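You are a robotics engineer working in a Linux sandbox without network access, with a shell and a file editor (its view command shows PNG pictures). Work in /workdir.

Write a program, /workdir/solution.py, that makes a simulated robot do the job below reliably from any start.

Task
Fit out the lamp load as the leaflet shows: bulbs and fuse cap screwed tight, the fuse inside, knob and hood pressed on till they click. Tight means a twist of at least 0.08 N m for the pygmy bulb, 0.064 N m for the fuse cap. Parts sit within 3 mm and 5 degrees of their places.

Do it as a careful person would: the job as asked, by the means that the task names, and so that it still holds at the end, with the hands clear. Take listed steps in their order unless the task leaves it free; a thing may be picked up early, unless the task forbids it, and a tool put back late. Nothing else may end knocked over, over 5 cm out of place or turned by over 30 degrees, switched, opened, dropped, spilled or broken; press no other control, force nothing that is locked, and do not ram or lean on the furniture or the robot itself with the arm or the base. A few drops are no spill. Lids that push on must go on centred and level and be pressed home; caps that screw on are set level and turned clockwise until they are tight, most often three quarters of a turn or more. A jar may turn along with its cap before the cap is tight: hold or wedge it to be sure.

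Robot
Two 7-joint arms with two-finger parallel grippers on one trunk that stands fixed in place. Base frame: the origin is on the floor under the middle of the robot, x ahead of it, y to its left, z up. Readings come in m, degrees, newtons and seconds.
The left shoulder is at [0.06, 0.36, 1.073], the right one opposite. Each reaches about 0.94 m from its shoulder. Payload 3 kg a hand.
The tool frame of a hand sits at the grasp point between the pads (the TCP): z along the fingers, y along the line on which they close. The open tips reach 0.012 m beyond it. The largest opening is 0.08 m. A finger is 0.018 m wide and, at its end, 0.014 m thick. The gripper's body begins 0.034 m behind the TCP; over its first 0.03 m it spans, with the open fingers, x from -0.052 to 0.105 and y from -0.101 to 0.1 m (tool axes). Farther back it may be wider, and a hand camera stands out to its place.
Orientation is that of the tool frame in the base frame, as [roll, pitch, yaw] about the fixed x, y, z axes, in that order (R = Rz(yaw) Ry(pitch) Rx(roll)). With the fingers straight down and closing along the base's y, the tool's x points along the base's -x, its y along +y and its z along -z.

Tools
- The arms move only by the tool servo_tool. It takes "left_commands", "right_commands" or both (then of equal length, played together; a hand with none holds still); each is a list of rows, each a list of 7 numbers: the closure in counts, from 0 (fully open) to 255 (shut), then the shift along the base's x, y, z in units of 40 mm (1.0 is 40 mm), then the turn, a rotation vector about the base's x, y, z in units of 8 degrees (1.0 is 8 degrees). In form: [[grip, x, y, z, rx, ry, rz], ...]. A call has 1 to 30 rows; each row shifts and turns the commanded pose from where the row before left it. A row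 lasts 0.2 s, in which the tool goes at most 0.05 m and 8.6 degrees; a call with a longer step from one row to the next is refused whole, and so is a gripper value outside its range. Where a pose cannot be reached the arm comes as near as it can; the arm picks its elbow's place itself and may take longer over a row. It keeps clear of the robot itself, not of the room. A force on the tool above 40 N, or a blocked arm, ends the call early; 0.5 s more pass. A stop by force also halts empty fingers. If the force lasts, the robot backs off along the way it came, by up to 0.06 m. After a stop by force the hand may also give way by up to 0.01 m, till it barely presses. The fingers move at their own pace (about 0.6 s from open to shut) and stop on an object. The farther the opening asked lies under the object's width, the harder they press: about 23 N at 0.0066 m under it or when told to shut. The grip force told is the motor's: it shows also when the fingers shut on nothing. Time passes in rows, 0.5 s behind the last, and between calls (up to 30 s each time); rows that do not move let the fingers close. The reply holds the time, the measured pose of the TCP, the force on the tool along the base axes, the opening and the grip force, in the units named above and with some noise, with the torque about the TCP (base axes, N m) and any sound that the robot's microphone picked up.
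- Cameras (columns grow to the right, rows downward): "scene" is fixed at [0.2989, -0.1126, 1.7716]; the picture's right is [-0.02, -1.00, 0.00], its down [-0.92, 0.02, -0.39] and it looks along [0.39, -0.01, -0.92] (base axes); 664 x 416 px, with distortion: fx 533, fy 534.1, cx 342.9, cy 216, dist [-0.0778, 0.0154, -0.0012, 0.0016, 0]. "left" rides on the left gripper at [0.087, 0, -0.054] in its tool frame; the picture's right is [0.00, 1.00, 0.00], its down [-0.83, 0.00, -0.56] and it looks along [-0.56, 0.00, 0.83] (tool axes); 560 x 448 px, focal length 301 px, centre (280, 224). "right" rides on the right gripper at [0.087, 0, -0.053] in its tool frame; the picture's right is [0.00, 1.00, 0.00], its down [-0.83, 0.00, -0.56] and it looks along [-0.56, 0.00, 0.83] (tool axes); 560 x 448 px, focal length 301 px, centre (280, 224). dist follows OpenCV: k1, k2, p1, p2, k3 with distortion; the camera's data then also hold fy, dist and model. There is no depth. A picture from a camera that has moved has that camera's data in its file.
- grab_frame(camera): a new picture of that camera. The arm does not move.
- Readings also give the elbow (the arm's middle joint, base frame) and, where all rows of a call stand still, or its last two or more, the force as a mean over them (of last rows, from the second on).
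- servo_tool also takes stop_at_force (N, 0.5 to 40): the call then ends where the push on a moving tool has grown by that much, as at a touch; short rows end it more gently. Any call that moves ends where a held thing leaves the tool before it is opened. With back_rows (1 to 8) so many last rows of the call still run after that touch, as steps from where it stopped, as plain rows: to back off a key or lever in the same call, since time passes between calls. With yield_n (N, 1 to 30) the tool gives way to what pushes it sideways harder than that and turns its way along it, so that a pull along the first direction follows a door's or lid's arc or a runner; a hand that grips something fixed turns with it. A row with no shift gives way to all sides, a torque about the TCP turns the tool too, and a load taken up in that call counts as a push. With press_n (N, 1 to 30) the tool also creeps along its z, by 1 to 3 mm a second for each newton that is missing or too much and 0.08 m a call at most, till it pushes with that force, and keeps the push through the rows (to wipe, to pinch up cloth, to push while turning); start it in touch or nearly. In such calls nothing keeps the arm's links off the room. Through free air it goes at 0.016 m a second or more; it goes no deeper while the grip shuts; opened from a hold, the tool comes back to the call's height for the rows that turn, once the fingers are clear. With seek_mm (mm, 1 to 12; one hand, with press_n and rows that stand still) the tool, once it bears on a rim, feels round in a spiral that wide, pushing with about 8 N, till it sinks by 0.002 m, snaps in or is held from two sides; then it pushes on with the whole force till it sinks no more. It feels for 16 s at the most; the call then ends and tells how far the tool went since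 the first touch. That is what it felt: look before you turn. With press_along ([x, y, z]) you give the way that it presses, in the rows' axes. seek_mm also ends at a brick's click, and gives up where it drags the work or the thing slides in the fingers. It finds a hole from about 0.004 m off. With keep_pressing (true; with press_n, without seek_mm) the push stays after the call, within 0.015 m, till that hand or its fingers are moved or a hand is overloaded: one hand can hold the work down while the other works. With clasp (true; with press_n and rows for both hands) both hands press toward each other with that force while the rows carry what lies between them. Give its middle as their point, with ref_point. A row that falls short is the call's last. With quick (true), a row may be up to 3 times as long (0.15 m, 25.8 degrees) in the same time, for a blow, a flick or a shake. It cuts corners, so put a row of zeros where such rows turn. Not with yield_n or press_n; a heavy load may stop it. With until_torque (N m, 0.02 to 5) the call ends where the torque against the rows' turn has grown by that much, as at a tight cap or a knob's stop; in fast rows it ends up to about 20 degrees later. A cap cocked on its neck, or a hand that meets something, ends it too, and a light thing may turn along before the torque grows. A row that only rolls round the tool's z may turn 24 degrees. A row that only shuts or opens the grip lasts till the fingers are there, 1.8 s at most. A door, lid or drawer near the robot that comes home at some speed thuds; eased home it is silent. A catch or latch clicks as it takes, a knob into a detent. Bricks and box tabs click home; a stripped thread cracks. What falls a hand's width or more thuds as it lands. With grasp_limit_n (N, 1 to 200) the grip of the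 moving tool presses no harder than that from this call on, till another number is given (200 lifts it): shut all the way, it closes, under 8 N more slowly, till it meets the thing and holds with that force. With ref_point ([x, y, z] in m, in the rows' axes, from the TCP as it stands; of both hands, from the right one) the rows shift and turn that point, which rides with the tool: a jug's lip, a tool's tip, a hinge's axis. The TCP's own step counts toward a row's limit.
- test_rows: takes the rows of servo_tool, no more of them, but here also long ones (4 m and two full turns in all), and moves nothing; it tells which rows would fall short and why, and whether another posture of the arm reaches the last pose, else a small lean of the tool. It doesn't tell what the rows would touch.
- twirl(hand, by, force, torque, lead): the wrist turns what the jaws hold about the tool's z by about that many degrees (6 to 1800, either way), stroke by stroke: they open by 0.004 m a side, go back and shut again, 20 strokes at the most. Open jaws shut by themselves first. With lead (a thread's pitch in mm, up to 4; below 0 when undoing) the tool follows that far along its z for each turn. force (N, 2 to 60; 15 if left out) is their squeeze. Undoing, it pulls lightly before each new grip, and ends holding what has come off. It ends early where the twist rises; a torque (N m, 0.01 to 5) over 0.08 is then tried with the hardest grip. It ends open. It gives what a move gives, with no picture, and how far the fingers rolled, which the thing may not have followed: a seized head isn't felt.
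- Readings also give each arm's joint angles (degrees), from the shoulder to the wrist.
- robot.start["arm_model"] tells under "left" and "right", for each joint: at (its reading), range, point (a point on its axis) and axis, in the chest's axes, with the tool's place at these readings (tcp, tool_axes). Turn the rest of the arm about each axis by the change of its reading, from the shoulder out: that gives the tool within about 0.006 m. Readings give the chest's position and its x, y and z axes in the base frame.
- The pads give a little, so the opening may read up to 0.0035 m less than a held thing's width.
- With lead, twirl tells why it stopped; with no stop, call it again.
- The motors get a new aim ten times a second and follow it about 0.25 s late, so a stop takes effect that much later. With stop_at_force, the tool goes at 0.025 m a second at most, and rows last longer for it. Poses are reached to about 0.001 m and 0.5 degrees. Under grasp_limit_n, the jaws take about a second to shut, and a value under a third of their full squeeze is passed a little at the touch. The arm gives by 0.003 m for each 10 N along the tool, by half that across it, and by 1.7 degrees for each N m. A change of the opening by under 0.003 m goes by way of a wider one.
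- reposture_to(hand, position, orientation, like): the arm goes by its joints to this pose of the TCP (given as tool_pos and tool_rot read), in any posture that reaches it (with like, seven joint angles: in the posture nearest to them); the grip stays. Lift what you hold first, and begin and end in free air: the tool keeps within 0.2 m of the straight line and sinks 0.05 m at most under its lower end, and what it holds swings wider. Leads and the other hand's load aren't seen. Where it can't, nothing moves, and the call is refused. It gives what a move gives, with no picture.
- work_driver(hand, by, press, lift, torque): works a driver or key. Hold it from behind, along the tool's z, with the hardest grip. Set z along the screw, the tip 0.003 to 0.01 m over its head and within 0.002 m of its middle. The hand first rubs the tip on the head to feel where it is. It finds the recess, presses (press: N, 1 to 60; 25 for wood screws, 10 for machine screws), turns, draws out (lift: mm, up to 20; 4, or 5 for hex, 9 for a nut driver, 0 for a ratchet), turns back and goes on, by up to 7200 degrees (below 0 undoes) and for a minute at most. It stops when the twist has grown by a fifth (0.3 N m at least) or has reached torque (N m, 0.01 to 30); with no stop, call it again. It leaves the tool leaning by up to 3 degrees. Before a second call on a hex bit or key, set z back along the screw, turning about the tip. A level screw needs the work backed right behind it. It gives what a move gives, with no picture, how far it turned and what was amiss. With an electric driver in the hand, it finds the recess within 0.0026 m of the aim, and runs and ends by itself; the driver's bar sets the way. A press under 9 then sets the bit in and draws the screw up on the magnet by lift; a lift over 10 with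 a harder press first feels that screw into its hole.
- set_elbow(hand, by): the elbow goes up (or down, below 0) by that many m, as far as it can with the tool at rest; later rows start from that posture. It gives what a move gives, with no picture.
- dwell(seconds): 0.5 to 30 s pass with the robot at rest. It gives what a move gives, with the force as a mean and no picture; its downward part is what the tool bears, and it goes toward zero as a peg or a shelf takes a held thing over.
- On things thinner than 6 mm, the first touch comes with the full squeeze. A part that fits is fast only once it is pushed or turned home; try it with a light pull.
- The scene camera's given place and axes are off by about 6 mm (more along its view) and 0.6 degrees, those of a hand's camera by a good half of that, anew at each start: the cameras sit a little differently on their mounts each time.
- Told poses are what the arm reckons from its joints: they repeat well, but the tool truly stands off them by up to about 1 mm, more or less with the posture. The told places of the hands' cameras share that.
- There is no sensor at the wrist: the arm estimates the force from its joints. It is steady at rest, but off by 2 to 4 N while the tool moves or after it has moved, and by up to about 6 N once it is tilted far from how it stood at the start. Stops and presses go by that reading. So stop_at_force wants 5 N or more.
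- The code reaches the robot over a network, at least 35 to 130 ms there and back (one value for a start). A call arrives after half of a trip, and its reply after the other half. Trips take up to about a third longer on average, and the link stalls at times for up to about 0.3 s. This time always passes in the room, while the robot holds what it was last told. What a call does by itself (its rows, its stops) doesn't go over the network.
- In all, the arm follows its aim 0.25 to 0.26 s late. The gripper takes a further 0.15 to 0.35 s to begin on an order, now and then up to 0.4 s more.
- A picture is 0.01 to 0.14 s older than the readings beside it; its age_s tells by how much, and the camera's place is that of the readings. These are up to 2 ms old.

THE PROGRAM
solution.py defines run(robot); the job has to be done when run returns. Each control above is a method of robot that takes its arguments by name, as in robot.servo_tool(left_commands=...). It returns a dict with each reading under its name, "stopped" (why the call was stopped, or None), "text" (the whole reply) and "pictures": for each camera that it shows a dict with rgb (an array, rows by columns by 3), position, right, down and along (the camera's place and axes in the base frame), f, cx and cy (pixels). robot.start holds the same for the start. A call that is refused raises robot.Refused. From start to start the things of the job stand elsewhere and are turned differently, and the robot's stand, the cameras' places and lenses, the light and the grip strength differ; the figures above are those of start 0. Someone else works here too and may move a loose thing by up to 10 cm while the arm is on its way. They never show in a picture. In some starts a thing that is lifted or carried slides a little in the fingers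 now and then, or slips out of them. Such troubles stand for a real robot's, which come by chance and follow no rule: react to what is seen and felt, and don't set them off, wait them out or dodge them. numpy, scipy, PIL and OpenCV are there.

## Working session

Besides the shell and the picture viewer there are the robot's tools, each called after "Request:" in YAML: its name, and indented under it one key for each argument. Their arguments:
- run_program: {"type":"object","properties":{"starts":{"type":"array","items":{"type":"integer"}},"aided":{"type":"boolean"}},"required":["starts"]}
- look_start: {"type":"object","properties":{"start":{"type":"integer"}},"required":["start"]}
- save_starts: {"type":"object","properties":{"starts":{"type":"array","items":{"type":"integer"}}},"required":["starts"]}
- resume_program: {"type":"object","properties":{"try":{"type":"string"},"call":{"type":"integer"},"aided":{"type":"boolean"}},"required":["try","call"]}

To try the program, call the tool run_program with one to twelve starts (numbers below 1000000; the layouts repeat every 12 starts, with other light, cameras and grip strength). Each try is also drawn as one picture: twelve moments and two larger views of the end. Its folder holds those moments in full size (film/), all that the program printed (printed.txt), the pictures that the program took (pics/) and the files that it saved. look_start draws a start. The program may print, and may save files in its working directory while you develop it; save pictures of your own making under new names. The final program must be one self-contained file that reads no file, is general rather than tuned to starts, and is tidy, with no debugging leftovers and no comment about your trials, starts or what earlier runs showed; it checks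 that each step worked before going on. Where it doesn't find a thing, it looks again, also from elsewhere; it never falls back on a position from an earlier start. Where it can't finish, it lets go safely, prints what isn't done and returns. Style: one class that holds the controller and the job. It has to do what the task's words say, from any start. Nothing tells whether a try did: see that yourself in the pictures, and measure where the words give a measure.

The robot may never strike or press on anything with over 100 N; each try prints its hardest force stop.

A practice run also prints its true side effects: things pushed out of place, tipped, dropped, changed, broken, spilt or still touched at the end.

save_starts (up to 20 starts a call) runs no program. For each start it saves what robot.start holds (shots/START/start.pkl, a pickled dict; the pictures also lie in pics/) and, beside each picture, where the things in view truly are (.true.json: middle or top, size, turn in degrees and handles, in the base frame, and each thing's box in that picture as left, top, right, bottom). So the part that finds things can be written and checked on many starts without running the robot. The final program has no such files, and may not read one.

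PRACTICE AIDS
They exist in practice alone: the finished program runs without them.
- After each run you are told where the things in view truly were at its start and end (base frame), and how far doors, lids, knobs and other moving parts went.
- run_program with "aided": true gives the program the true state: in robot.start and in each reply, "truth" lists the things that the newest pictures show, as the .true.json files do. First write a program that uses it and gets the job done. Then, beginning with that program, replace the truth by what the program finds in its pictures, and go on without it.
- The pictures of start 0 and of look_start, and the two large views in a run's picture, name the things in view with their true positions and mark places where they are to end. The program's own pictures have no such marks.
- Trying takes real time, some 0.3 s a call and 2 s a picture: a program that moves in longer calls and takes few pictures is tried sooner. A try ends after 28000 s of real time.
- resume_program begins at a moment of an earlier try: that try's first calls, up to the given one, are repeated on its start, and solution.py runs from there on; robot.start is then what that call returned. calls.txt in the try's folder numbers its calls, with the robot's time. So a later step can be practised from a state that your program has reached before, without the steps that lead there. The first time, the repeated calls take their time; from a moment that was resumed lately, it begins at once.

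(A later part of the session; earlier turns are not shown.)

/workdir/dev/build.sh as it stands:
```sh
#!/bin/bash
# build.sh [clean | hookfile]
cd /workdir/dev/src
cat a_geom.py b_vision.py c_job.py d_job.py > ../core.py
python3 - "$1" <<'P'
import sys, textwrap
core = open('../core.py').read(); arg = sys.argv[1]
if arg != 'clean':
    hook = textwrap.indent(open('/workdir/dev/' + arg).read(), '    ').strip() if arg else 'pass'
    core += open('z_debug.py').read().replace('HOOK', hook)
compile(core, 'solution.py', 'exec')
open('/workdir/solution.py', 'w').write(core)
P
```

```bash
cd /workdir/dev && ./build.sh clean && sed -n 1,410p /workdir/solution.py
```

```text
"""Fit out the lamp load: three bulbs, the fuse, its cap, the knob and the hood.

The left arm does the job with its hand camera; the right one only fetches what lies beyond it.
Every thing is modelled as a few convex pieces, which serve to find it in pictures, to tell what
hides it, and to keep the hand clear.
Poses are 4 x 4 matrices in metres; shapes are written in millimetres.
"""
from itertools import product
from operator import itemgetter
from types import SimpleNamespace as Record

import cv2
import numpy as np
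from numpy.linalg import inv, norm
from scipy.ndimage import maximum_filter1d
from scipy.optimize import least_squares
from scipy.spatial import ConvexHull, cKDTree
from scipy.spatial.transform import Rotation

MM = 1e-3
DEG = np.pi / 180


# ---------------------------------------------------------------- poses

def frame(position=(0, 0, 0), rotation=np.eye(3)):
    pose = np.eye(4)
    pose[:3, :3], pose[:3, 3] = rotation, position
    return pose


def shift(x=0.0, y=0.0, z=0.0):
    return frame((x, y, z))


def rotation_by(vector):
    return cv2.Rodrigues(np.array(vector, float))[0]


def turn(x=0.0, y=0.0, z=0.0):
    return frame(rotation=rotation_by(np.array([x, y, z]) * DEG))


def nudge(pose, step):
    """The pose shifted by step[:3] and turned about its own origin by step[3:]."""
    return frame(pose[:3, 3] + step[:3], rotation_by(step[3:]) @ pose[:3, :3])


def step_between(start, end):
    vector = Rotation.from_matrix(end[:3, :3] @ start[:3, :3].T).as_rotvec()
    return np.r_[end[:3, 3] - start[:3, 3], vector]


def apply(pose, points):
    return np.asarray(points) @ pose[:3, :3].T + pose[:3, 3]


def hand_down(yaw, lean):
    """Fingers down and closing along y, leant forward by lean, then turned by yaw."""
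    return turn(z=yaw) @ turn(y=180 - lean)


def heading(pose):
    return np.arctan2(-pose[0, 1], pose[1, 1]) / DEG


def tilt(pose):
    return np.arccos(np.clip(pose[2, 2], -1, 1)) / DEG


def at_height(pose, height):
    return shift(z=height - pose[2, 3]) @ pose


def resting(pose, stance):
    """A stance, which is a height and a tilt about y, at the place and heading of a pose."""
    return shift(*pose[:2, 3]) @ turn(z=heading(pose)) @ stance


def unrolled(pose):
    """The same pose of a round thing, with its y axis level."""
    return frame(pose[:3, 3]) @ turn(z=np.arctan2(pose[1, 2], pose[0, 2]) / DEG) @ turn(y=tilt(pose))


def is_near(pose, other, distance, degrees):
    step = step_between(pose, other)
    return norm(step[:3]) < distance and norm(step[3:]) < degrees * DEG


def tool_pose(reply, side):
    rotation = Rotation.from_euler('xyz', reply[f'{side}_tool_rot'], degrees=True)
    return frame(reply[f'{side}_tool_pos'], rotation.as_matrix())


def wrist_heading(tool):
    """The tool's heading, counted within the span that the last joint can turn."""
    return (heading(tool) - 110) % 360 - 250


def path_between(start, end, pace):
    """Poses from start to end, at most pace apart, that swing the wrist the way it can go."""
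    first, last = wrist_heading(start), wrist_heading(end)
    lean = step_between(turn(z=-first) @ frame(rotation=start[:3, :3]), turn(z=-last) @ frame(rotation=end[:3, :3]))
    way = end[:3, 3] - start[:3, 3]
    count = int(max(norm(way) / pace, np.hypot(last - first, norm(lean) / DEG) / 8.4)) + 1
    return [frame(start[:3, 3] + share * way) @ turn(z=first + share * (last - first))
            @ nudge(turn(z=-first) @ frame(rotation=start[:3, :3]), share * lean)
            for share in np.arange(1, count + 1) / count]


def grid(*spans, step):
    """All points, step apart, within the given (low, high) spans."""
    axes = [np.linspace(low, high, int((high - low) / step) // 2 * 2 + 1) if high - low >= 2 * step
            else [(low + high) / 2] for low, high in spans]
    return np.stack(np.meshgrid(*axes), -1).reshape(-1, len(spans))


# ---------------------------------------------------------------- shapes

def lathe(*profile, x=0.0, y=0.0):
    """Points of a round body from (radius, height) pairs."""
    angle = np.arange(32) * np.pi / 16
    return np.vstack([np.c_[x + r * np.cos(angle), y + r * np.sin(angle), np.full(32, z)]
                      for r, z in profile])


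def block(xs, ys, zs):
    return np.array([(x, y, z) for x in xs for y in ys for z in zs], float)


def skin(points, triangles, spacing):
    """Evenly spread points on a surface of triangles."""
    found = []
    for a, b, c in points[triangles]:
        n = int(max(norm(b - a), norm(c - a), norm(c - b)) / spacing) + 1
        i, j = np.nonzero(np.add.outer(np.arange(n + 1), np.arange(n + 1)) <= n)
        found.append(a + (np.outer(i, b - a) + np.outer(j, c - a)) / n)
    found = np.vstack(found)
    return found[np.unique(np.round(found / spacing), axis=0, return_index=True)[1]]


def shape(solids, marks=(), spacing=3.0):
    """A thing's model: convex solids, and flat marks whose outlines show on it."""
    solids = [np.asarray(points) * MM for points in solids]
    hulls = [ConvexHull(points) for points in solids]
    corners = np.vstack(solids)
    return Record(
        outlines=solids + [np.asarray(points) * MM for points in marks],
        planes=[np.unique(hull.equations.round(6), axis=0) for hull in hulls],
        bounds=[(points.min(0), points.max(0)) for points in solids],
        skin=np.vstack([skin(p, h.simplices, spacing * MM) for p, h in zip(solids, hulls)]),
        corners=corners, middle=(corners.min(0) + corners.max(0)) / 2, size=np.ptp(corners, axis=0))


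SOCKETS = [(22, -44), (22, 44), (22, 0)]
HOLDER = (-29, 58)
SHAFT = (-29, -58)
RACK_HOLES = [-70.5, -23.5, 23.5, 70.5]

CASE = shape(
    [block((-51.6, 51.6), (-94, 94), (2.6, 37)),
     np.vstack([block((-1, 45), (-70.5, 70.5), (37, 40.6)), block((1.7, 42.3), (-67.8, 67.8), (44,))]),
     lathe((7.8, 38.7), (7.8, 55.9), x=HOLDER[0], y=HOLDER[1]),
     lathe((10.9, 37), (10.9, 38.7), x=HOLDER[0], y=HOLDER[1]),
     lathe((2.9, 41), (2.9, 54.2), (2.3, 55.2), x=SHAFT[0], y=SHAFT[1]),
     lathe((5.25, 37), (5.25, 41), x=SHAFT[0], y=SHAFT[1])]
    + [lathe((13.5, 44), (13.5, 65), x=x, y=y) for x, y in SOCKETS],
    [lathe((13.5, 65), x=x, y=y) for x, y in SOCKETS], spacing=4)
RACK = shape([block((-95, 95), (-20, 20), (0, 16))], [block((-95, 95), (-20, 20), (16,))], spacing=4)
BULB = shape([lathe((7, 18.8), (13, 31.5), (13, 45.7), (11, 50), (7.3, 52.5), (2, 53.9)),
              lathe((2.9, 0), (6.6, 4.1), (6.6, 18.8))])
FUSE = shape([lathe((3.05, 0), (3.05, 31.4))], [lathe((3.05, 6)), lathe((3.05, 25.7))], spacing=2)
CAP = shape([lathe((11.6, 0), (11.6, 26.7))], [lathe((11.6, 26.7)), lathe((11.6, 0)), lathe((8.3, 0))])
KNOB = shape([lathe((12.1, 0), (12.1, 17.5))], [lathe((9.1, 18))])
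HOOD = shape([block((-74, 74), (-26.5, 26.5), (0, 80))], spacing=4)
LEAFLET = shape([np.vstack([block((0, 3), (-420, 0), (0,)), block((140, 143), (-420, 0), (265,))]),
                 block((0, 193), (-420, 0), (0, 1.5))], spacing=8)

FINGER = shape([block((-9, 9), (0, 14), (-5, 12)),
                np.vstack([block((-9, 9), (8, 14.5), (-5,)), block((-11, 11), (19, 27), (-22,))]),
                np.vstack([block((-11, 11), (19, 27), (-22,)), block((-11, 11), (12, 30), (-35,))])])
PAD_EDGES = np.array([[(-9, 41.5, -4.5), (-9, 46.8, -4.5)], [(-9, 40, -3), (-9, 40, 1)],
                      [(-7, 48.3, -4.5), (4, 48.3, -4.5)], [(7, 50.3, -2.5), (7, 50.3, 8.8)],
                      [(7, 41.5, 11.8), (7, 48.3, 11.8)]]) * MM
OPEN_PADS = Record(outlines=[*PAD_EDGES, *PAD_EDGES * (1, -1, 1)], planes=[], bounds=[])
PALM = shape([block((-22, 22), (-101, 101), (-105, -34)),
              block((-52, -22), (-18, 18), (-83, -45)),
              block((74, 113), (-19, 19), (-86, -47)),
              block((22, 90), (-10, 10), (-105, -70)),
              lathe((48, -105), (48, -150)),
              lathe((75, -150), (75, -270))], spacing=20)


def hand_bodies(tool, opening):
    """The gripper's (shape, pose) bodies."""
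    return [(FINGER, tool @ shift(y=opening / 2)), (FINGER, tool @ turn(z=180) @ shift(y=opening / 2)),
            (PALM, tool)]


def gap(bodies, points, floor, enough):
    """The room between (shape, pose) bodies and some points or the floor, up to enough."""
    for model, pose in bodies:
        corners = apply(pose, model.corners)
        enough = min(enough, corners[:, 2].min() - floor)
        local = points[points[:, 2] > corners[:, 2].min() - enough]
        local = apply(inv(pose), local[((local > corners.min(0) - enough) & (local < corners.max(0) + enough)).all(1)])
        for planes, (low, high) in zip(model.planes, model.bounds):
            if enough <= 0:
                return 0.0
            near = local[((local > low - enough) & (local < high + enough)).all(1)]
            enough = (near @ planes[:, :3].T + planes[:, 3]).max(1).min(initial=enough)
    return max(enough, 0.0)


# ---------------------------------------------------------------- pictures

def project(view, camera, points):
    seen = (points - camera[:3, 3]) @ camera[:3, :3]
    return view.centre + view.focal * seen[..., :2] / np.maximum(seen[..., 2:], 0.003)


def within(view, pixels, border):
    return ((pixels >= border) & (pixels < np.array(view.image.shape[1::-1]) - border)).all(-1)


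def hidden(eye, points, model, pose, owners=-1):
    """Which points a thing hides from the eye; no solid hides the points that it owns."""
    start, points = apply(inv(pose), eye), apply(inv(pose), points)
    ends = points - (points - start) / norm(points - start, axis=1, keepdims=True) * 2.5 * MM
    blocked = np.zeros(len(points), bool)
    for index, (planes, (low, high)) in enumerate(zip(model.planes, model.bounds)):
        near = ((np.minimum(start, ends) < high + MM) & (np.maximum(start, ends) > low - MM)).all(1)
        near &= ~blocked & (owners != index)
        if near.any():
            a = planes[:, :3] @ start + planes[:, 3] - 0.5 * MM
            b = ends[near] @ planes[:, :3].T + planes[:, 3] - 0.5 * MM
            crossing = a / np.where(a == b, 1e-12, a - b)
            enter = np.where((a > 0) & (b <= 0), crossing, 0).max(1)
            leave = np.where((a <= 0) & (b > 0), crossing, 1).min(1)
            blocked[near] = (enter < leave) & ~((a > 0) & (b > 0)).any(1)
    return blocked


def trace(view, camera, model, pose, others=(), spacing=3.0):
    """Visible points on a thing's outlines, in its own frame, with their normals in the picture."""
    points, normals, owners = [], [], []
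    for index, piece in enumerate(model.outlines):
        pixels = project(view, camera, apply(pose, piece))
        depth = np.maximum(apply(inv(camera) @ pose, piece)[:, 2], 0.003)
        a = cv2.convexHull(pixels.astype(np.float32), returnPoints=False).ravel()
        b = np.roll(a, -1)
        side = pixels[b] - pixels[a]
        length = norm(side, axis=1) + 1e-9
        run = np.r_[0, np.cumsum(length)]
        stride = max(spacing, run[-1] / 200)
        along = np.arange(stride / 2, run[-1], stride)
        k = np.searchsorted(run, along) - 1
        share = (along - run[k]) / length[k]
        share = share * depth[a[k]] / (share * depth[a[k]] + (1 - share) * depth[b[k]])
        points.append(piece[a[k]] + share[:, None] * (piece[b[k]] - piece[a[k]]))
        normals.append(np.c_[side[k, 1], -side[k, 0]] / length[k, None])
        owners.append(np.full(len(k), index))
    points, normals, owners = np.vstack(points), np.vstack(normals), np.concatenate(owners)
    placed = apply(pose, points)
    keep = within(view, project(view, camera, placed), 6)
    keep[keep] = ~hidden(camera[:3, 3], placed[keep], model, pose, owners[keep])
    for other in others:
        keep[keep] = ~hidden(camera[:3, 3], placed[keep], *other)
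    return points[keep], normals[keep]


def nearest_edges(image, pixels, normals, reach):
    """For each pixel, how far along its normal the most likely edge lies, and its strength."""
    steps = np.arange(-reach - 1.5, reach + 1.51, 0.25)
    tangents = normals[:, ::-1] * (-1, 1)
    profile = 0
    for aside in (-1, 0, 1):
        spots = (pixels + aside * tangents)[:, None] + steps[:, None] * normals[:, None]
        profile = profile + cv2.remap(image, spots.astype(np.float32), None, cv2.INTER_CUBIC) / 3
    slope, steps = norm(profile[:, 6:] - profile[:, :-6], axis=2), steps[3:-3]
    left, mid, right = slope[:, :-2], slope[:, 1:-1], slope[:, 2:]
    merit = np.sqrt(mid) * np.exp(-0.5 * (steps[1:-1] / reach) ** 2) * ((mid >= left) & (mid > right))
    best = (np.arange(len(pixels)), merit.argmax(1))
    bend = np.minimum(left[best] - 2 * mid[best] + right[best], -1e-9)
    offsets = steps[1:-1][best[1]] + 0.125 * (left[best] - right[best]) / bend
    return offsets, mid[best] * (merit[best] > 0)


def read_picture(picture):
    """A picture with its camera, and maps that tell for eight directions how clear its edges are."""
    axes = np.array([picture['right'], picture['down'], picture['along']]).T
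    image = cv2.GaussianBlur(picture['rgb'].astype(np.float32), (0, 0), 0.6)
    dx, dy = (cv2.Sobel(image, -1, *order) * 0.1875 for order in ((1, 0), (0, 1)))
    slopes = [norm(dx * np.cos(a) + dy * np.sin(a), axis=2) for a in np.arange(8, dtype=np.float32) * (np.pi / 8)]
    grain = float(np.median(slopes[0]))
    edges = [np.clip((slopes[k] - slopes[k - 4] - grain) / (slopes[k] + 5), 0, 1) for k in range(8)]
    return Record(image=image, grain=grain, edges=np.array([cv2.dilate(e, np.ones((3, 3))) for e in edges]),
                  camera=frame(picture['position'], Rotation.from_matrix(axes).as_matrix()),
                  focal=picture['f'], centre=np.array([picture['cx'], picture['cy']]) - 0.5)


def tints(view, grey):
    """Masks of the colours that tell the things apart; grey is the colour of the worktop."""
    red, green, blue = np.log((view.image + 4) / (grey + 4)).transpose(2, 0, 1)
    around = cv2.medianBlur(view.image[..., 1].astype(np.uint8), 41).astype(np.float32)
    lighter = np.log((view.image[..., 1] + 4) / (around + 4))
    plain = (red - blue < 0.4) & (blue - red < 0.2)
    return dict(blue=blue - red > 0.35,
                red=(red - green > 0.7) & (red - green > 2.5 * (green - blue)),
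                brown=(red - blue > 0.3) & (red - green < 1.6 * (green - blue)),
                pale=plain & (lighter > 0.12))


def leeway(pose, millimetres, degrees, pivot=None):
    """How far a pose may be off: spreads along and about the pivot frame's axes, as steps of the pose."""
    pivot = frame(pose[:3, 3]) if pivot is None else pivot
    axes, arm = pivot[:3, :3], pose[:3, 3] - pivot[:3, 3]
    steps = np.block([[axes, np.cross(axes.T, arm).T], [np.zeros((3, 3)), axes]])
    return steps * np.r_[np.multiply(millimetres, MM), np.multiply(degrees, DEG)]


def fit(model, start, freedom, views, others, mount, reaches, mount_freedom=np.zeros(6)):
    """Fit a model's outlines to the edges of some views; if the camera's mount is free, the open pads too.

    Gives the pose, the mount, the share of the visible outline that lies on edges, and its length.
    """
    def unpack(x):
        return nudge(start, freedom @ x[:6]), mount @ nudge(np.eye(4), mount_freedom * x[6:])

    def misses(x):
        pose, mounted = unpack(x)
        return np.vstack([
            (project(view, view.camera @ mounted, apply(pose if moves else view.tool, points)) - found) * normals
            for view, moves, points, normals, found in matches]).sum(1)

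    x = np.zeros(12)
    free = np.flatnonzero(np.r_[norm(freedom, axis=0), mount_freedom])
    for reach in reaches:
        pose, mounted = unpack(x)
        matches, clear, scale = [], [], []
        for view, moves in product(views, (True, False) if mount_freedom.any() else (True,)):
            camera = view.camera @ mounted
            body = (model, pose, view.fingers + others) if moves else (OPEN_PADS, view.tool)
            points, normals = trace(view, camera, *body)
            if len(points):
                placed = apply(body[1], points)
                pixels = project(view, camera, placed)
                offsets, strength = nearest_edges(view.image, pixels, normals, reach)
                matches.append((view, moves, points, normals, pixels + offsets[:, None] * normals))
                clear.append(np.clip((strength - 2 * view.grain - 1) / 6, 0, 1))
                scale.append(0.3 + 0.15 * MM * view.focal / norm(placed - camera[:3, 3], axis=1))
        if not matches:
            return Record(pose=start, mount=mount, support=0.0, seen=0)
        clear, scale = np.concatenate(clear), np.concatenate(scale)
        miss = misses(x)
        slopes = np.array([(misses(x + 0.01 * np.eye(12)[k]) - miss) / 0.01 for k in free]).T
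        step = np.zeros(len(free))
        for width in (reach / 2, reach / 3, reach / 4, reach / 6, reach / 6):
            weight = clear / (2 * scale) ** 2 / (1 + ((miss + slopes @ step) / np.maximum(scale, width)) ** 2)
            step = -np.linalg.solve((slopes.T * weight) @ slopes + np.eye(len(free)),
                                    (slopes.T * weight) @ miss + x[free])
        x[free] += step
    pose, mounted = unpack(x)
    return Record(pose=pose, mount=mounted, seen=len(clear),
                  support=float(np.mean(clear * (np.abs(misses(x)) < 2 * scale))))


def scan(model, stances, spots, views, others, mount):
    """Try a model in each stance at each spot; gives the poses that match the edges best, best first."""
    results = []
    cells = np.floor((spots - spots.min(0, initial=9)) / (0.05, 0.05, 0.03))
    for cell, stance in product(np.unique(cells, axis=0), stances):
        local = spots[(cells == cell).all(1)]
        scores, count = np.zeros(len(local)), 0
        for view in views:
            camera = view.camera @ mount
            points, normals = trace(view, camera, model, frame(local.mean(0)) @ stance, view.fingers + others, 4)
            some = slice(None, None, len(points) // 60 + 1)
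            ways = np.round(np.arctan2(normals[some, 1], normals[some, 0]) * 8 / np.pi).astype(int) % 8
            pixels = project(view, camera, local[:, None] + apply(stance, points[some]))
            u, v = np.clip(np.round(pixels), 0, np.array(view.image.shape[1::-1]) - 1).astype(int).T
            scores += view.edges[ways[:, None], v, u].sum(0)
            count += len(ways)
        results.append((scores.max() / (count + 4 * len(views)), frame(local[scores.argmax()]) @ stance))
    return [pose for _, pose in sorted(results, key=lambda result: -result[0])]


def fit_to_blob(model, contour, view, camera):
    """The upright poses in which a model's silhouette best matches a blob's hull."""
    angle = np.arange(24) * np.pi / 12
    ways = np.array([np.cos(angle), np.sin(angle)])

    def placed(x):
        return frame(x[:3]) @ turn(z=x[3] / DEG)

    def misses(x):
        return (project(view, camera, apply(placed(x), model)) @ ways).max(0) - (contour @ ways).max(0)

    ray = camera[:3, :3] @ np.r_[(contour.mean(0) - view.centre) / view.focal, 1]
    middle = camera[:3, 3] + ray * view.focal * norm(np.ptp(model, axis=0)) / norm(np.ptp(contour, axis=0))
    best = min((least_squares(misses, np.r_[middle, yaw * DEG], x_scale=(1, 1, 1, 10)) for yaw in (0, 45, 90, 135)),
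               key=lambda result: result.cost)
    return [placed(best.x), placed(best.x) @ turn(z=180)]


# ---------------------------------------------------------------- the job

def kind(name, model, tint, width, holds, squeeze, clear, mouth, rest, home, pitch=0.0, twist=None):
    """A kind of part, from millimetres.
```

```bash
cd /workdir/dev && sed -n 404,815p /workdir/solution.py
```

```text
# ---------------------------------------------------------------- the job

def kind(name, model, tint, width, holds, squeeze, clear, mouth, rest, home, pitch=0.0, twist=None):
    """A kind of part, from millimetres.

    holds are the heights at which it may be gripped. The other heights are those of its foot over
    the worktop: clear of all beneath, at the mouth of its seat, set in, and screwed or pressed home.
    """
    return dict(name=name, model=model, tint=tint, squeeze=squeeze, holds=np.multiply(holds, MM), width=width * MM,
                clear=clear * MM, mouth=mouth * MM, rest=rest * MM, home=home * MM, pitch=pitch * MM, twist=twist)


FULL_SQUEEZE = 200
BULB_KIND = kind('bulb', BULB, 'pale', width=25.4, holds=(44, 41), squeeze=15,
                 clear=65, mouth=65, rest=56, home=49, pitch=2.82, twist=0.08)
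FUSE_KIND = kind('fuse', FUSE, 'pale', width=6, holds=(31,), squeeze=12,
                 clear=55.9, mouth=55.9, rest=45, home=39)
CAP_KIND = kind('fuse cap', CAP, 'red', width=23.5, holds=(24, 21), squeeze=20,
                clear=71, mouth=55.9, rest=50.5, home=47.5, pitch=1.5, twist=0.064)
KNOB_KIND = kind('knob', KNOB, 'pale', width=24, holds=(17.5, 19), squeeze=FULL_SQUEEZE,
                 clear=55.2, mouth=55.2, rest=41, home=41)
HOOD_KIND = kind('hood', HOOD, 'brown', width=53, holds=(70,), squeeze=FULL_SQUEEZE,
                 clear=103, mouth=44, rest=37, home=37)

BY_COST = itemgetter(0)
OPEN = 0.08
REACH = 0.707  # from the shoulder to the wrist
SWINGS = dict(left=(-198, 108), right=(-60, 30))  # a wider swing would turn the right elbow out to the wall
ROOMY = 6 * MM
TWIST_MARGIN = 1.25

# Areas and viewpoints lie round the case, wherever that is found. A viewpoint is a target, a distance, yaw and lean.
WORK_AREA = ((-0.19, 0.19), (-0.28, 0.24))
SPARE_AREA = ((-0.125, -0.085), (-0.16, 0.16))
VIEWPOINTS = [((-0.045, -0.01, 0.02), 0.42, 0, -5), ((-0.02, 0.06, 0.035), 0.28, 35, 0),
              ((0, 0, 0.035), 0.21, -20, 22), ((0, 0, 0.035), 0.22, -90, 10), ((-0.03, -0.09, 0.035), 0.32, -50, 0)]
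OTHER_VIEWPOINTS = [((0.07, 0.12, 0.02), 0.3, -10, 18), ((0.05, 0.1, 0.02), 0.3, -100, 0),
                    ((-0.08, 0.13, 0.02), 0.28, 30, -5), ((-0.1, -0.05, 0.02), 0.28, 0, -15),
                    ((0.02, -0.13, 0.02), 0.33, -40, 15)]

# How far a fit may move a thing, in millimetres and degrees, and the stances to try for one that has tumbled.
STANDING = (3, 3, 0.4), (0.15, 0.15, 2)
IN_HOLE = (1, 1, 0.4), (0.15, 0.15, 2)
TUMBLED = (3, 3, 3), (8, 8, 8)
TUMBLES = [turn(z=yaw) @ turn(y=lean) for lean in (0, 12, 60, 75, 90, 105, 120, 180)
           for yaw in np.linspace(0, 360, int(36 * np.sin(lean * DEG)) or 1, endpoint=False)]


class LampLoadFitter:
    """Drives the arms through the leaflet's steps and keeps track of where everything is."""

    def __init__(self, robot):
        self.robot = robot
        self.reply = start = robot.start
        self.arms = {side: Record(side=side, mount=np.eye(4), posture=list(start[f'{side}_joint angles']),
                                  eye=inv(tool_pose(start, side)) @ read_picture(start['pictures'][side]).camera,
                                  shoulder=np.add(start['chest position'], start['arm_model'][side]['point'][0]))
                     for side in ('left', 'right')}
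        self.arm = self.aim = None
        self.opening = OPEN
        self.clicked = False
        self.mishaps = []
        self.origin = None
        self.floor = -np.inf
        self.grey = None

        def thing(**facts):
            return Record(parent=None, local=None, stance=None, done=False, **facts)

        self.hand = thing(name='hand')
        self.case = thing(name='case', model=CASE, tint='blue')
        self.rack = thing(name='rack', model=RACK, tint='brown')
        self.leaflet = thing(name='leaflet', model=LEAFLET, tint=None)
        self.bulbs = [thing(seat=socket, **BULB_KIND) for socket in SOCKETS]
        self.fuse = thing(seat=HOLDER, **FUSE_KIND)
        self.cap = thing(seat=HOLDER, **CAP_KIND)
        self.knob = thing(seat=SHAFT, **KNOB_KIND)
        self.hood = thing(seat=SOCKETS[2], **HOOD_KIND)
        self.parts = [*self.bulbs, self.fuse, self.cap, self.knob, self.hood]
        self.things = [self.case, self.rack, self.hood, self.leaflet, *self.parts[:-1]]

    # ------------------------------------------------------------ where things are

    def pose_of(self, thing):
        return thing.local if thing.parent is None else self.pose_of(thing.parent) @ thing.local

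    def put(self, thing, pose, parent=None):
        thing.parent = parent
        thing.local = pose if parent is None else inv(self.pose_of(parent)) @ pose

    def forget(self, thing):
        thing.parent = thing.local = None

    def seat_of(self, part, height):
        return self.case.local @ shift(part.seat[0] * MM, part.seat[1] * MM, height) @ turn(z=-90)

    def is_located(self, thing):
        return thing.local is not None and (thing.parent is None or self.is_located(thing.parent))

    def located(self, *but):
        return [thing for thing in self.things if self.is_located(thing) and not any(thing is b for b in but)]

    def screens(self, thing):
        """The bodies that can hide a thing from the camera."""
        return [(other.model, self.pose_of(other)) for other in self.located(thing, self.hood, self.leaflet)]

    def obstacles(self, *but):
        return np.vstack([np.zeros((0, 3))] + [apply(self.pose_of(thing), thing.model.skin)
                                               for thing in self.located(*but) if thing.parent is not self.hand])

    def load(self):
        return [part for part in self.parts if part.parent is self.hand]

    # ------------------------------------------------------------ moving

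    def use(self, side):
        self.arm = self.arms[side]
        self.aim = self.measured()

    def measured(self):
        return tool_pose(self.reply, self.arm.side)

    def reading(self, name):
        return self.reply[f'{self.arm.side}_{name}']

    def row(self, step=np.zeros(6)):
        return [round(255 * (1 - self.opening / OPEN)), *step[:3] / 0.04, *step[3:] / DEG / 8]

    def rows_to(self, goal, pace):
        rows = []
        for pose in path_between(self.aim, goal, pace):
            step = step_between(self.aim, pose)
            step[:3] = step[:3].round(4)  # the arm takes its shifts in tenths of a millimetre
            rows.append(self.row(step))
            self.aim = nudge(self.aim, step)
        return rows

    def play(self, rows, **options):
        """Play rows on the working arm; False if something stopped them."""
        for start in range(0, len(rows), 30):
            self.reply = self.robot.servo_tool(**{f'{self.arm.side}_commands': rows[start:start + 30]}, **options)
            self.clicked |= any(line.startswith('heard') and ('snap' in line or 'click' in line)
                                for line in self.reply['text'].splitlines())
            self.hand.local = self.measured()
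            if self.reply['stopped']:
                self.aim = self.measured()
                return False
        return True

    def move(self, goal, pace=0.01, **options):
        return self.play(self.rows_to(goal, pace) + [self.row()], **options)

    def settle(self, goal):
        """Go to a pose close by and take out most of what the arm lacks of it."""
        self.move(goal, 0.004)
        for _ in range(2):
            miss = step_between(self.measured(), goal)
            if norm(miss[:2]) < 0.5 * MM and abs(miss[2]) < MM and norm(miss[3:]) < 0.7 * DEG:
                break
            self.aim = nudge(self.aim, -0.5 * miss)
            self.move(goal, 0.004)

    def lower(self, goal, pace, force):
        """Go on to the goal until something resists twice; gives how far above the goal the hand ends."""
        for _ in range(2):
            if self.play(self.rows_to(goal, pace), stop_at_force=force) or self.push() > 0.6 * force:
                break
        return self.measured()[2, 3] - goal[2, 3]

    def push(self):
        return self.reading('contact_force')[2]

    def set_fingers(self, opening, **options):
        self.opening = opening
        self.play([self.row()], **options)

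    def rise(self, height=0.045):
        self.move(shift(z=height) @ self.aim, 0.012)

    def raised_clear(self, tool, width, points):
        """The pose, raised till the hand and its load, even if that sags, are clear of the points."""
        def bodies():
            return hand_bodies(tool, width) + [(part.model, shift(z=-sag * part.model.size[2]) @ tool @ part.local)
                                               for part in self.load() for sag in (0, 0.15)]

        while gap(bodies(), points, self.floor, 0.012) < 0.011:
            tool = shift(z=0.004) @ tool
        return tool

    def clear_way(self, goal, width):
        """Poses from here to over the goal, which rise no sooner and no higher than they must."""
        points, stride = self.obstacles(), 1 if self.load() else 2
        way = [self.aim, *path_between(self.aim, goal, 0.02)]
        heights = maximum_filter1d([self.raised_clear(tool, width, points)[2, 3] for tool in way], 2 * stride + 1)
        heights = np.minimum(np.maximum.accumulate(heights), np.maximum.accumulate(heights[::-1])[::-1])
        return [at_height(way[k], heights[k]) for k in (*range(0, len(way) - 1, stride), -1)]

    def travel(self, goal, opening=None):
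        """Go to a pose in free air; False if it wasn't reached."""
        start, *way = self.clear_way(goal, max(self.reading('grip_width'), opening or 0))
        rows = self.rows_to(start, 0.015) + [self.row()]
        self.opening = self.opening if opening is None else opening
        for pose in way:
            rows += self.rows_to(pose, 0.03 if self.load() else 0.048)
        rows += [self.row()] + self.rows_to(goal, 0.015) + [self.row()] * 2
        reached = self.play(rows) and is_near(self.measured(), goal, 3 * MM, 2)
        if not reached:
            self.aim = self.measured()
        return reached

    def park(self):
        """Take the hand up and back; the way aside goes by the joints, lest the elbow swing out to the wall."""
        rest = self.arm.shoulder + (0.38, 0, 0.01)
        self.travel(frame((rest[0] + 0.1, self.aim[1, 3], rest[2])) @ hand_down(0, 0), OPEN)
        try:
            self.reply = self.robot.reposture_to(hand=self.arm.side, position=rest.tolist(),
                                                 orientation=[180, 0, 180], like=self.arm.posture)
            self.aim = self.measured()
        except self.robot.Refused:
            self.travel(frame(rest) @ hand_down(0, 0))

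    # ------------------------------------------------------------ looking

    def look(self):
        view = read_picture(self.robot.grab_frame(camera=self.arm.side)['pictures'][self.arm.side])
        view.tool = self.hand.local = view.camera @ inv(self.arm.eye)
        view.fingers = hand_bodies(view.tool, self.reading('grip_width'))[:2]
        return view

    def look_at(self, target, distance, yaw, lean):
        tool = hand_down(yaw, lean)
        tool[:3, 3] = target - apply(tool @ self.arm.eye, (0, 0, distance))
        for _ in range(2):
            if self.travel(self.raised_clear(tool, OPEN, self.obstacles()), None if self.load() else OPEN):
                break
        return self.look()

    def look_round(self, viewpoints):
        return [self.look_at(self.origin + offset, *rest) for offset, *rest in viewpoints]

    def sight_case(self, target):
        """Look for the blue case round a target; gives the view and the case's pose, if it is there."""
        view = self.look_at(target, 0.42, 0, -5)
        blue = tints(view, np.median(view.image.reshape(-1, 3), axis=0))['blue']
        blobs = cv2.findContours(blue.astype(np.uint8), cv2.RETR_EXTERNAL, cv2.CHAIN_APPROX_NONE)[0]
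        fits = [fit(CASE, pose, leeway(pose, (10, 10, 20), (1, 1, 4)), [view], [], self.arm.mount, (6, 4, 3, 2))
                for blob in sorted(blobs, key=cv2.contourArea)[-3:] if cv2.contourArea(blob) > 1000
                for pose in fit_to_blob(CASE.outlines[0], blob[:, 0].astype(float), view, view.camera)]
        best = max(fits, key=lambda result: result.support * (result.seen > 100), default=None)
        return view, resting(best.pose, shift(z=best.pose[2, 3])) if best and best.support > 0.6 else None

    def fit_mount(self, views, millimetres, degrees):
        """Fit the camera's mount to the open pads and to the case, whose pose is known that well."""
        freedom = leeway(self.case.local, [millimetres] * 3, (0.1, 0.1, degrees))
        return fit(CASE, self.case.local, freedom, views, self.screens(self.case), self.arm.mount,
                   (20, 14, 10, 7, 5, 3, 2, 2), np.repeat([4 * MM, 0.6 * DEG], 3))

    def find_case(self):
        """Find the case, then measure it and the camera's mount from several sides; gives the views."""
        for ahead, aside in ((0.7, -0.3), (0.72, -0.25), (0.65, -0.35), (0.65, -0.1), (0.6, -0.5), (0.55, -0.3)):
            view, pose = self.sight_case(self.arm.shoulder + (ahead, aside, -0.3))
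            if pose is None:
                continue
            self.case.local, self.origin, self.floor = pose, pose[:3, 3], pose[2, 3]
            views = [view] + self.look_round(VIEWPOINTS[1:])
            best = self.fit_mount(views, 10, 3)
            if best.support > 0.75:
                break
        else:
            raise RuntimeError('the case was not found')
        self.case.local, self.arm.mount = best.pose, best.mount
        self.origin, self.floor = best.pose[:3, 3], best.pose[2, 3]
        self.case.stance = shift(z=self.floor)
        pixels = project(view, view.camera, self.origin + grid(*WORK_AREA, (0, 0), step=0.01))
        self.grey = np.median(view.image[tuple(pixels[within(view, pixels, 1)].astype(int).T[::-1])], axis=0)
        return views

    def refine(self, thing, pose, views, spreads=STANDING):
        """Fit a thing that rests somewhere, starting within some millimetres and degrees of its pose."""
        freedom = leeway(pose, *spreads, frame(apply(pose, thing.model.middle)))
        result = fit(thing.model, pose, freedom, views, self.screens(thing), self.arm.mount, (4, 4, 3, 2, 2))
        result.support *= result.seen / (result.seen + 3)
        return result

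    def track(self, thing, views):
        """Follow a thing that should be about where it was; False if it isn't seen there."""
        if not self.is_located(thing):
            return False
        pose = resting(self.pose_of(thing), thing.stance)
        step = 2 * min(norm(view.camera[:3, 3] - pose[:3, 3]) / view.focal for view in views)
        spots = pose[:3, 3] + grid((-4 * MM, 4 * MM), (-4 * MM, 4 * MM), (0, 0), step=min(step, 2 * MM))
        guess = scan(thing.model, [frame(rotation=pose[:3, :3])], spots, views, self.screens(thing), self.arm.mount)[0]
        best, other = self.refine(thing, pose, views), self.refine(thing, guess, views)
        best = other if other.support > best.support + 0.03 else best
        if best.support > 0.45:
            self.put(thing, best.pose, thing.parent)
        return best.support > 0.45

    def tinted(self, thing, spots, views, slack):
        """For each view and spot: 1 if the thing's colour shows there, -1 if not, 0 if out of the picture."""
        votes = np.zeros((len(views), len(spots)))
        for vote, view in zip(votes, views):
            mask = cv2.dilate(tints(view, self.grey)[thing.tint].astype(np.uint8), np.ones((slack, slack)))
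            pixels = project(view, view.camera @ self.arm.mount, spots)
            seen = within(view, pixels, 1)
            vote[seen] = 2.0 * mask[tuple(pixels[seen].astype(int).T[::-1])] - 1
        return votes

    def strays(self, part, views):
        """Clumps of spots, clear of all known things, that show a part's colour from all sides."""
        spots = self.origin + grid(*WORK_AREA, (0.003, 0.09), step=2.5 * MM)
        votes = self.tinted(part, spots, views, 3)
        keep = (votes > 0).sum(0) > 1
        if self.is_located(self.leaflet):
            keep &= apply(inv(self.leaflet.local), spots)[:, 1] > 0.01
        keep[keep] = cKDTree(self.obstacles()).query(spots[keep])[0] > 0.3 * part.width
        spots, votes = spots[keep], votes[:, keep]
        for (vote, view), body in product(zip(votes, views), self.screens(part)):
            vote[hidden(view.camera[:3, 3], spots, *body)] = 0
        weights = np.maximum((votes > 0).sum(0) - 2 * (votes < 0).sum(0) - 1, 0)
        weights[spots[:, 2] < self.floor + part.width] *= 3
        for _ in range(6):
            spots, weights = spots[weights > 0], weights[weights > 0]
            if len(spots):
                cells = np.unique(np.round(spots / 0.012), axis=0, return_inverse=True)[1].ravel()
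                near = norm(spots - spots[cells == np.bincount(cells, weights ** 2).argmax()].mean(0), axis=1) < 0.02
                yield spots[near]
                weights[near] = 0

    def likely_places(self, thing, views):
        """Where to try a thing, the likeliest first, each with the trust that a match there earns."""
        def place(trust, spots, stances, parent=None, spreads=STANDING):
            return Record(trust=trust, spots=np.array(spots), stances=stances, parent=parent, spreads=spreads)

        if thing is self.leaflet:
            spots = self.origin + grid((-0.2, 0.15), (-0.3, -0.18), (0, 0), step=3 * MM)
            yield place(0.15, spots, [turn(z=yaw) for yaw in range(-9, 10, 3)])
            return
        if thing.name not in ('bulb', 'fuse'):
            spots = self.origin + grid(*WORK_AREA, (0, 0), step=2.5 * MM)
            votes = self.tinted(thing, spots + (0, 0, thing.model.middle[2]), views, 13)
            stances = [turn(z=yaw) for yaw in range(0, dict(case=360, rack=180, hood=180).get(thing.name, 1), 4)]
            stances += [shift(z=thing.model.size[2]) @ turn(y=180)] * (thing is self.cap or thing is self.knob)
            yield place(0.04, spots[(votes > 0).sum(0) > 1.5 * (votes < 0).sum(0)], stances)
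        elif self.is_located(self.rack):
            for hole in sorted(apply(self.rack.local, [(hole * MM, 0, 4 * MM) for hole in RACK_HOLES]), key=norm):
                if all(norm(self.pose_of(other)[:3, 3] - hole) > 0.01 for other in self.located()):
                    yield place(0.13, [hole], [np.eye(4)], self.rack, IN_HOLE)
        if thing is self.case or thing is self.rack:
            return
        seats = [self.seat_of(thing, height) for height in np.arange(thing.home, thing.rest + 3 * MM, MM)]
        yield place(0.02, [seat[:3, 3] for seat in seats], [frame(rotation=seats[0][:3, :3])],
                    None if thing is self.knob or thing is self.hood else self.case)
        for spots in self.strays(thing, views) if thing is not self.hood else []:
            yield place(-0.03, spots, [stance @ frame(-thing.model.middle) for stance in TUMBLES], spreads=TUMBLED)

    def is_buried(self, part, pose):
        """Whether a pose lies in the worktop or in another thing, as it does where a fit has caught on lettering."""
        return (apply(pose, part.model.corners)[:, 2].min() < self.floor - 3 * MM
                or gap(self.screens(part), apply(pose, [part.model.middle]), -np.inf, 2 * MM) < MM)

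    def search(self, thing, views):
        """Look for a thing all over the work area, however it may have come to rest."""
        self.forget(thing)
        score, found = 0.6, None
        for place in self.likely_places(thing, views):
            tries = scan(thing.model, place.stances, place.spots, views, self.screens(thing), self.arm.mount)[:6]
            fits = [self.refine(thing, pose, views, place.spreads) for pose in tries]
            fits = [result for result in fits if place.spreads is not TUMBLED or not self.is_buried(thing, result.pose)]
            best = max(fits, key=lambda result: result.support * np.sqrt(result.seen), default=None)
            if best and best.support + place.trust > score:
                score, found = best.support + place.trust, (best.pose, place.parent)
            if score > 0.76:
                break
        if found:
            pose, parent = found
            askew = tilt(pose) > 3
            thing.stance = shift(z=pose[2, 3]) @ turn(y=tilt(pose) * askew)
            self.put(thing, unrolled(pose) if askew else pose, parent)

    def is_loose(self, thing):
        return not (thing.done or thing is self.leaflet or thing.parent and self.is_located(thing))

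    def locate(self, views):
        """Follow each loose thing in the views, and search for those that aren't where they were."""
        for group in ([self.case], [self.rack], self.things[2:]):
            for thing in group:
                if self.is_loose(thing) and not self.track(thing, views):
                    self.forget(thing)
            for thing in group:
                if not thing.done and not self.is_located(thing):
                    self.search(thing, views)
            if not self.is_located(self.case):
                return

    def survey(self, part):
        """Bring the places of the loose things up to date; look from all sides if one is missing."""
        views = self.look_round(VIEWPOINTS[:1])
        if all(self.track(thing, views) for thing in self.things if self.is_loose(thing)):
            return
        self.locate(views + self.look_round(VIEWPOINTS[1:]))
        for thing in (self.case, part):
            if not self.is_located(thing):
                self.locate(self.look_round(OTHER_VIEWPOINTS))
            if not self.is_located(thing):
                raise RuntimeError(f'the {thing.name} was not found')

    def track_in_hand(self, part, view):
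        """Follow a held part between the pads; False if it isn't seen.
```

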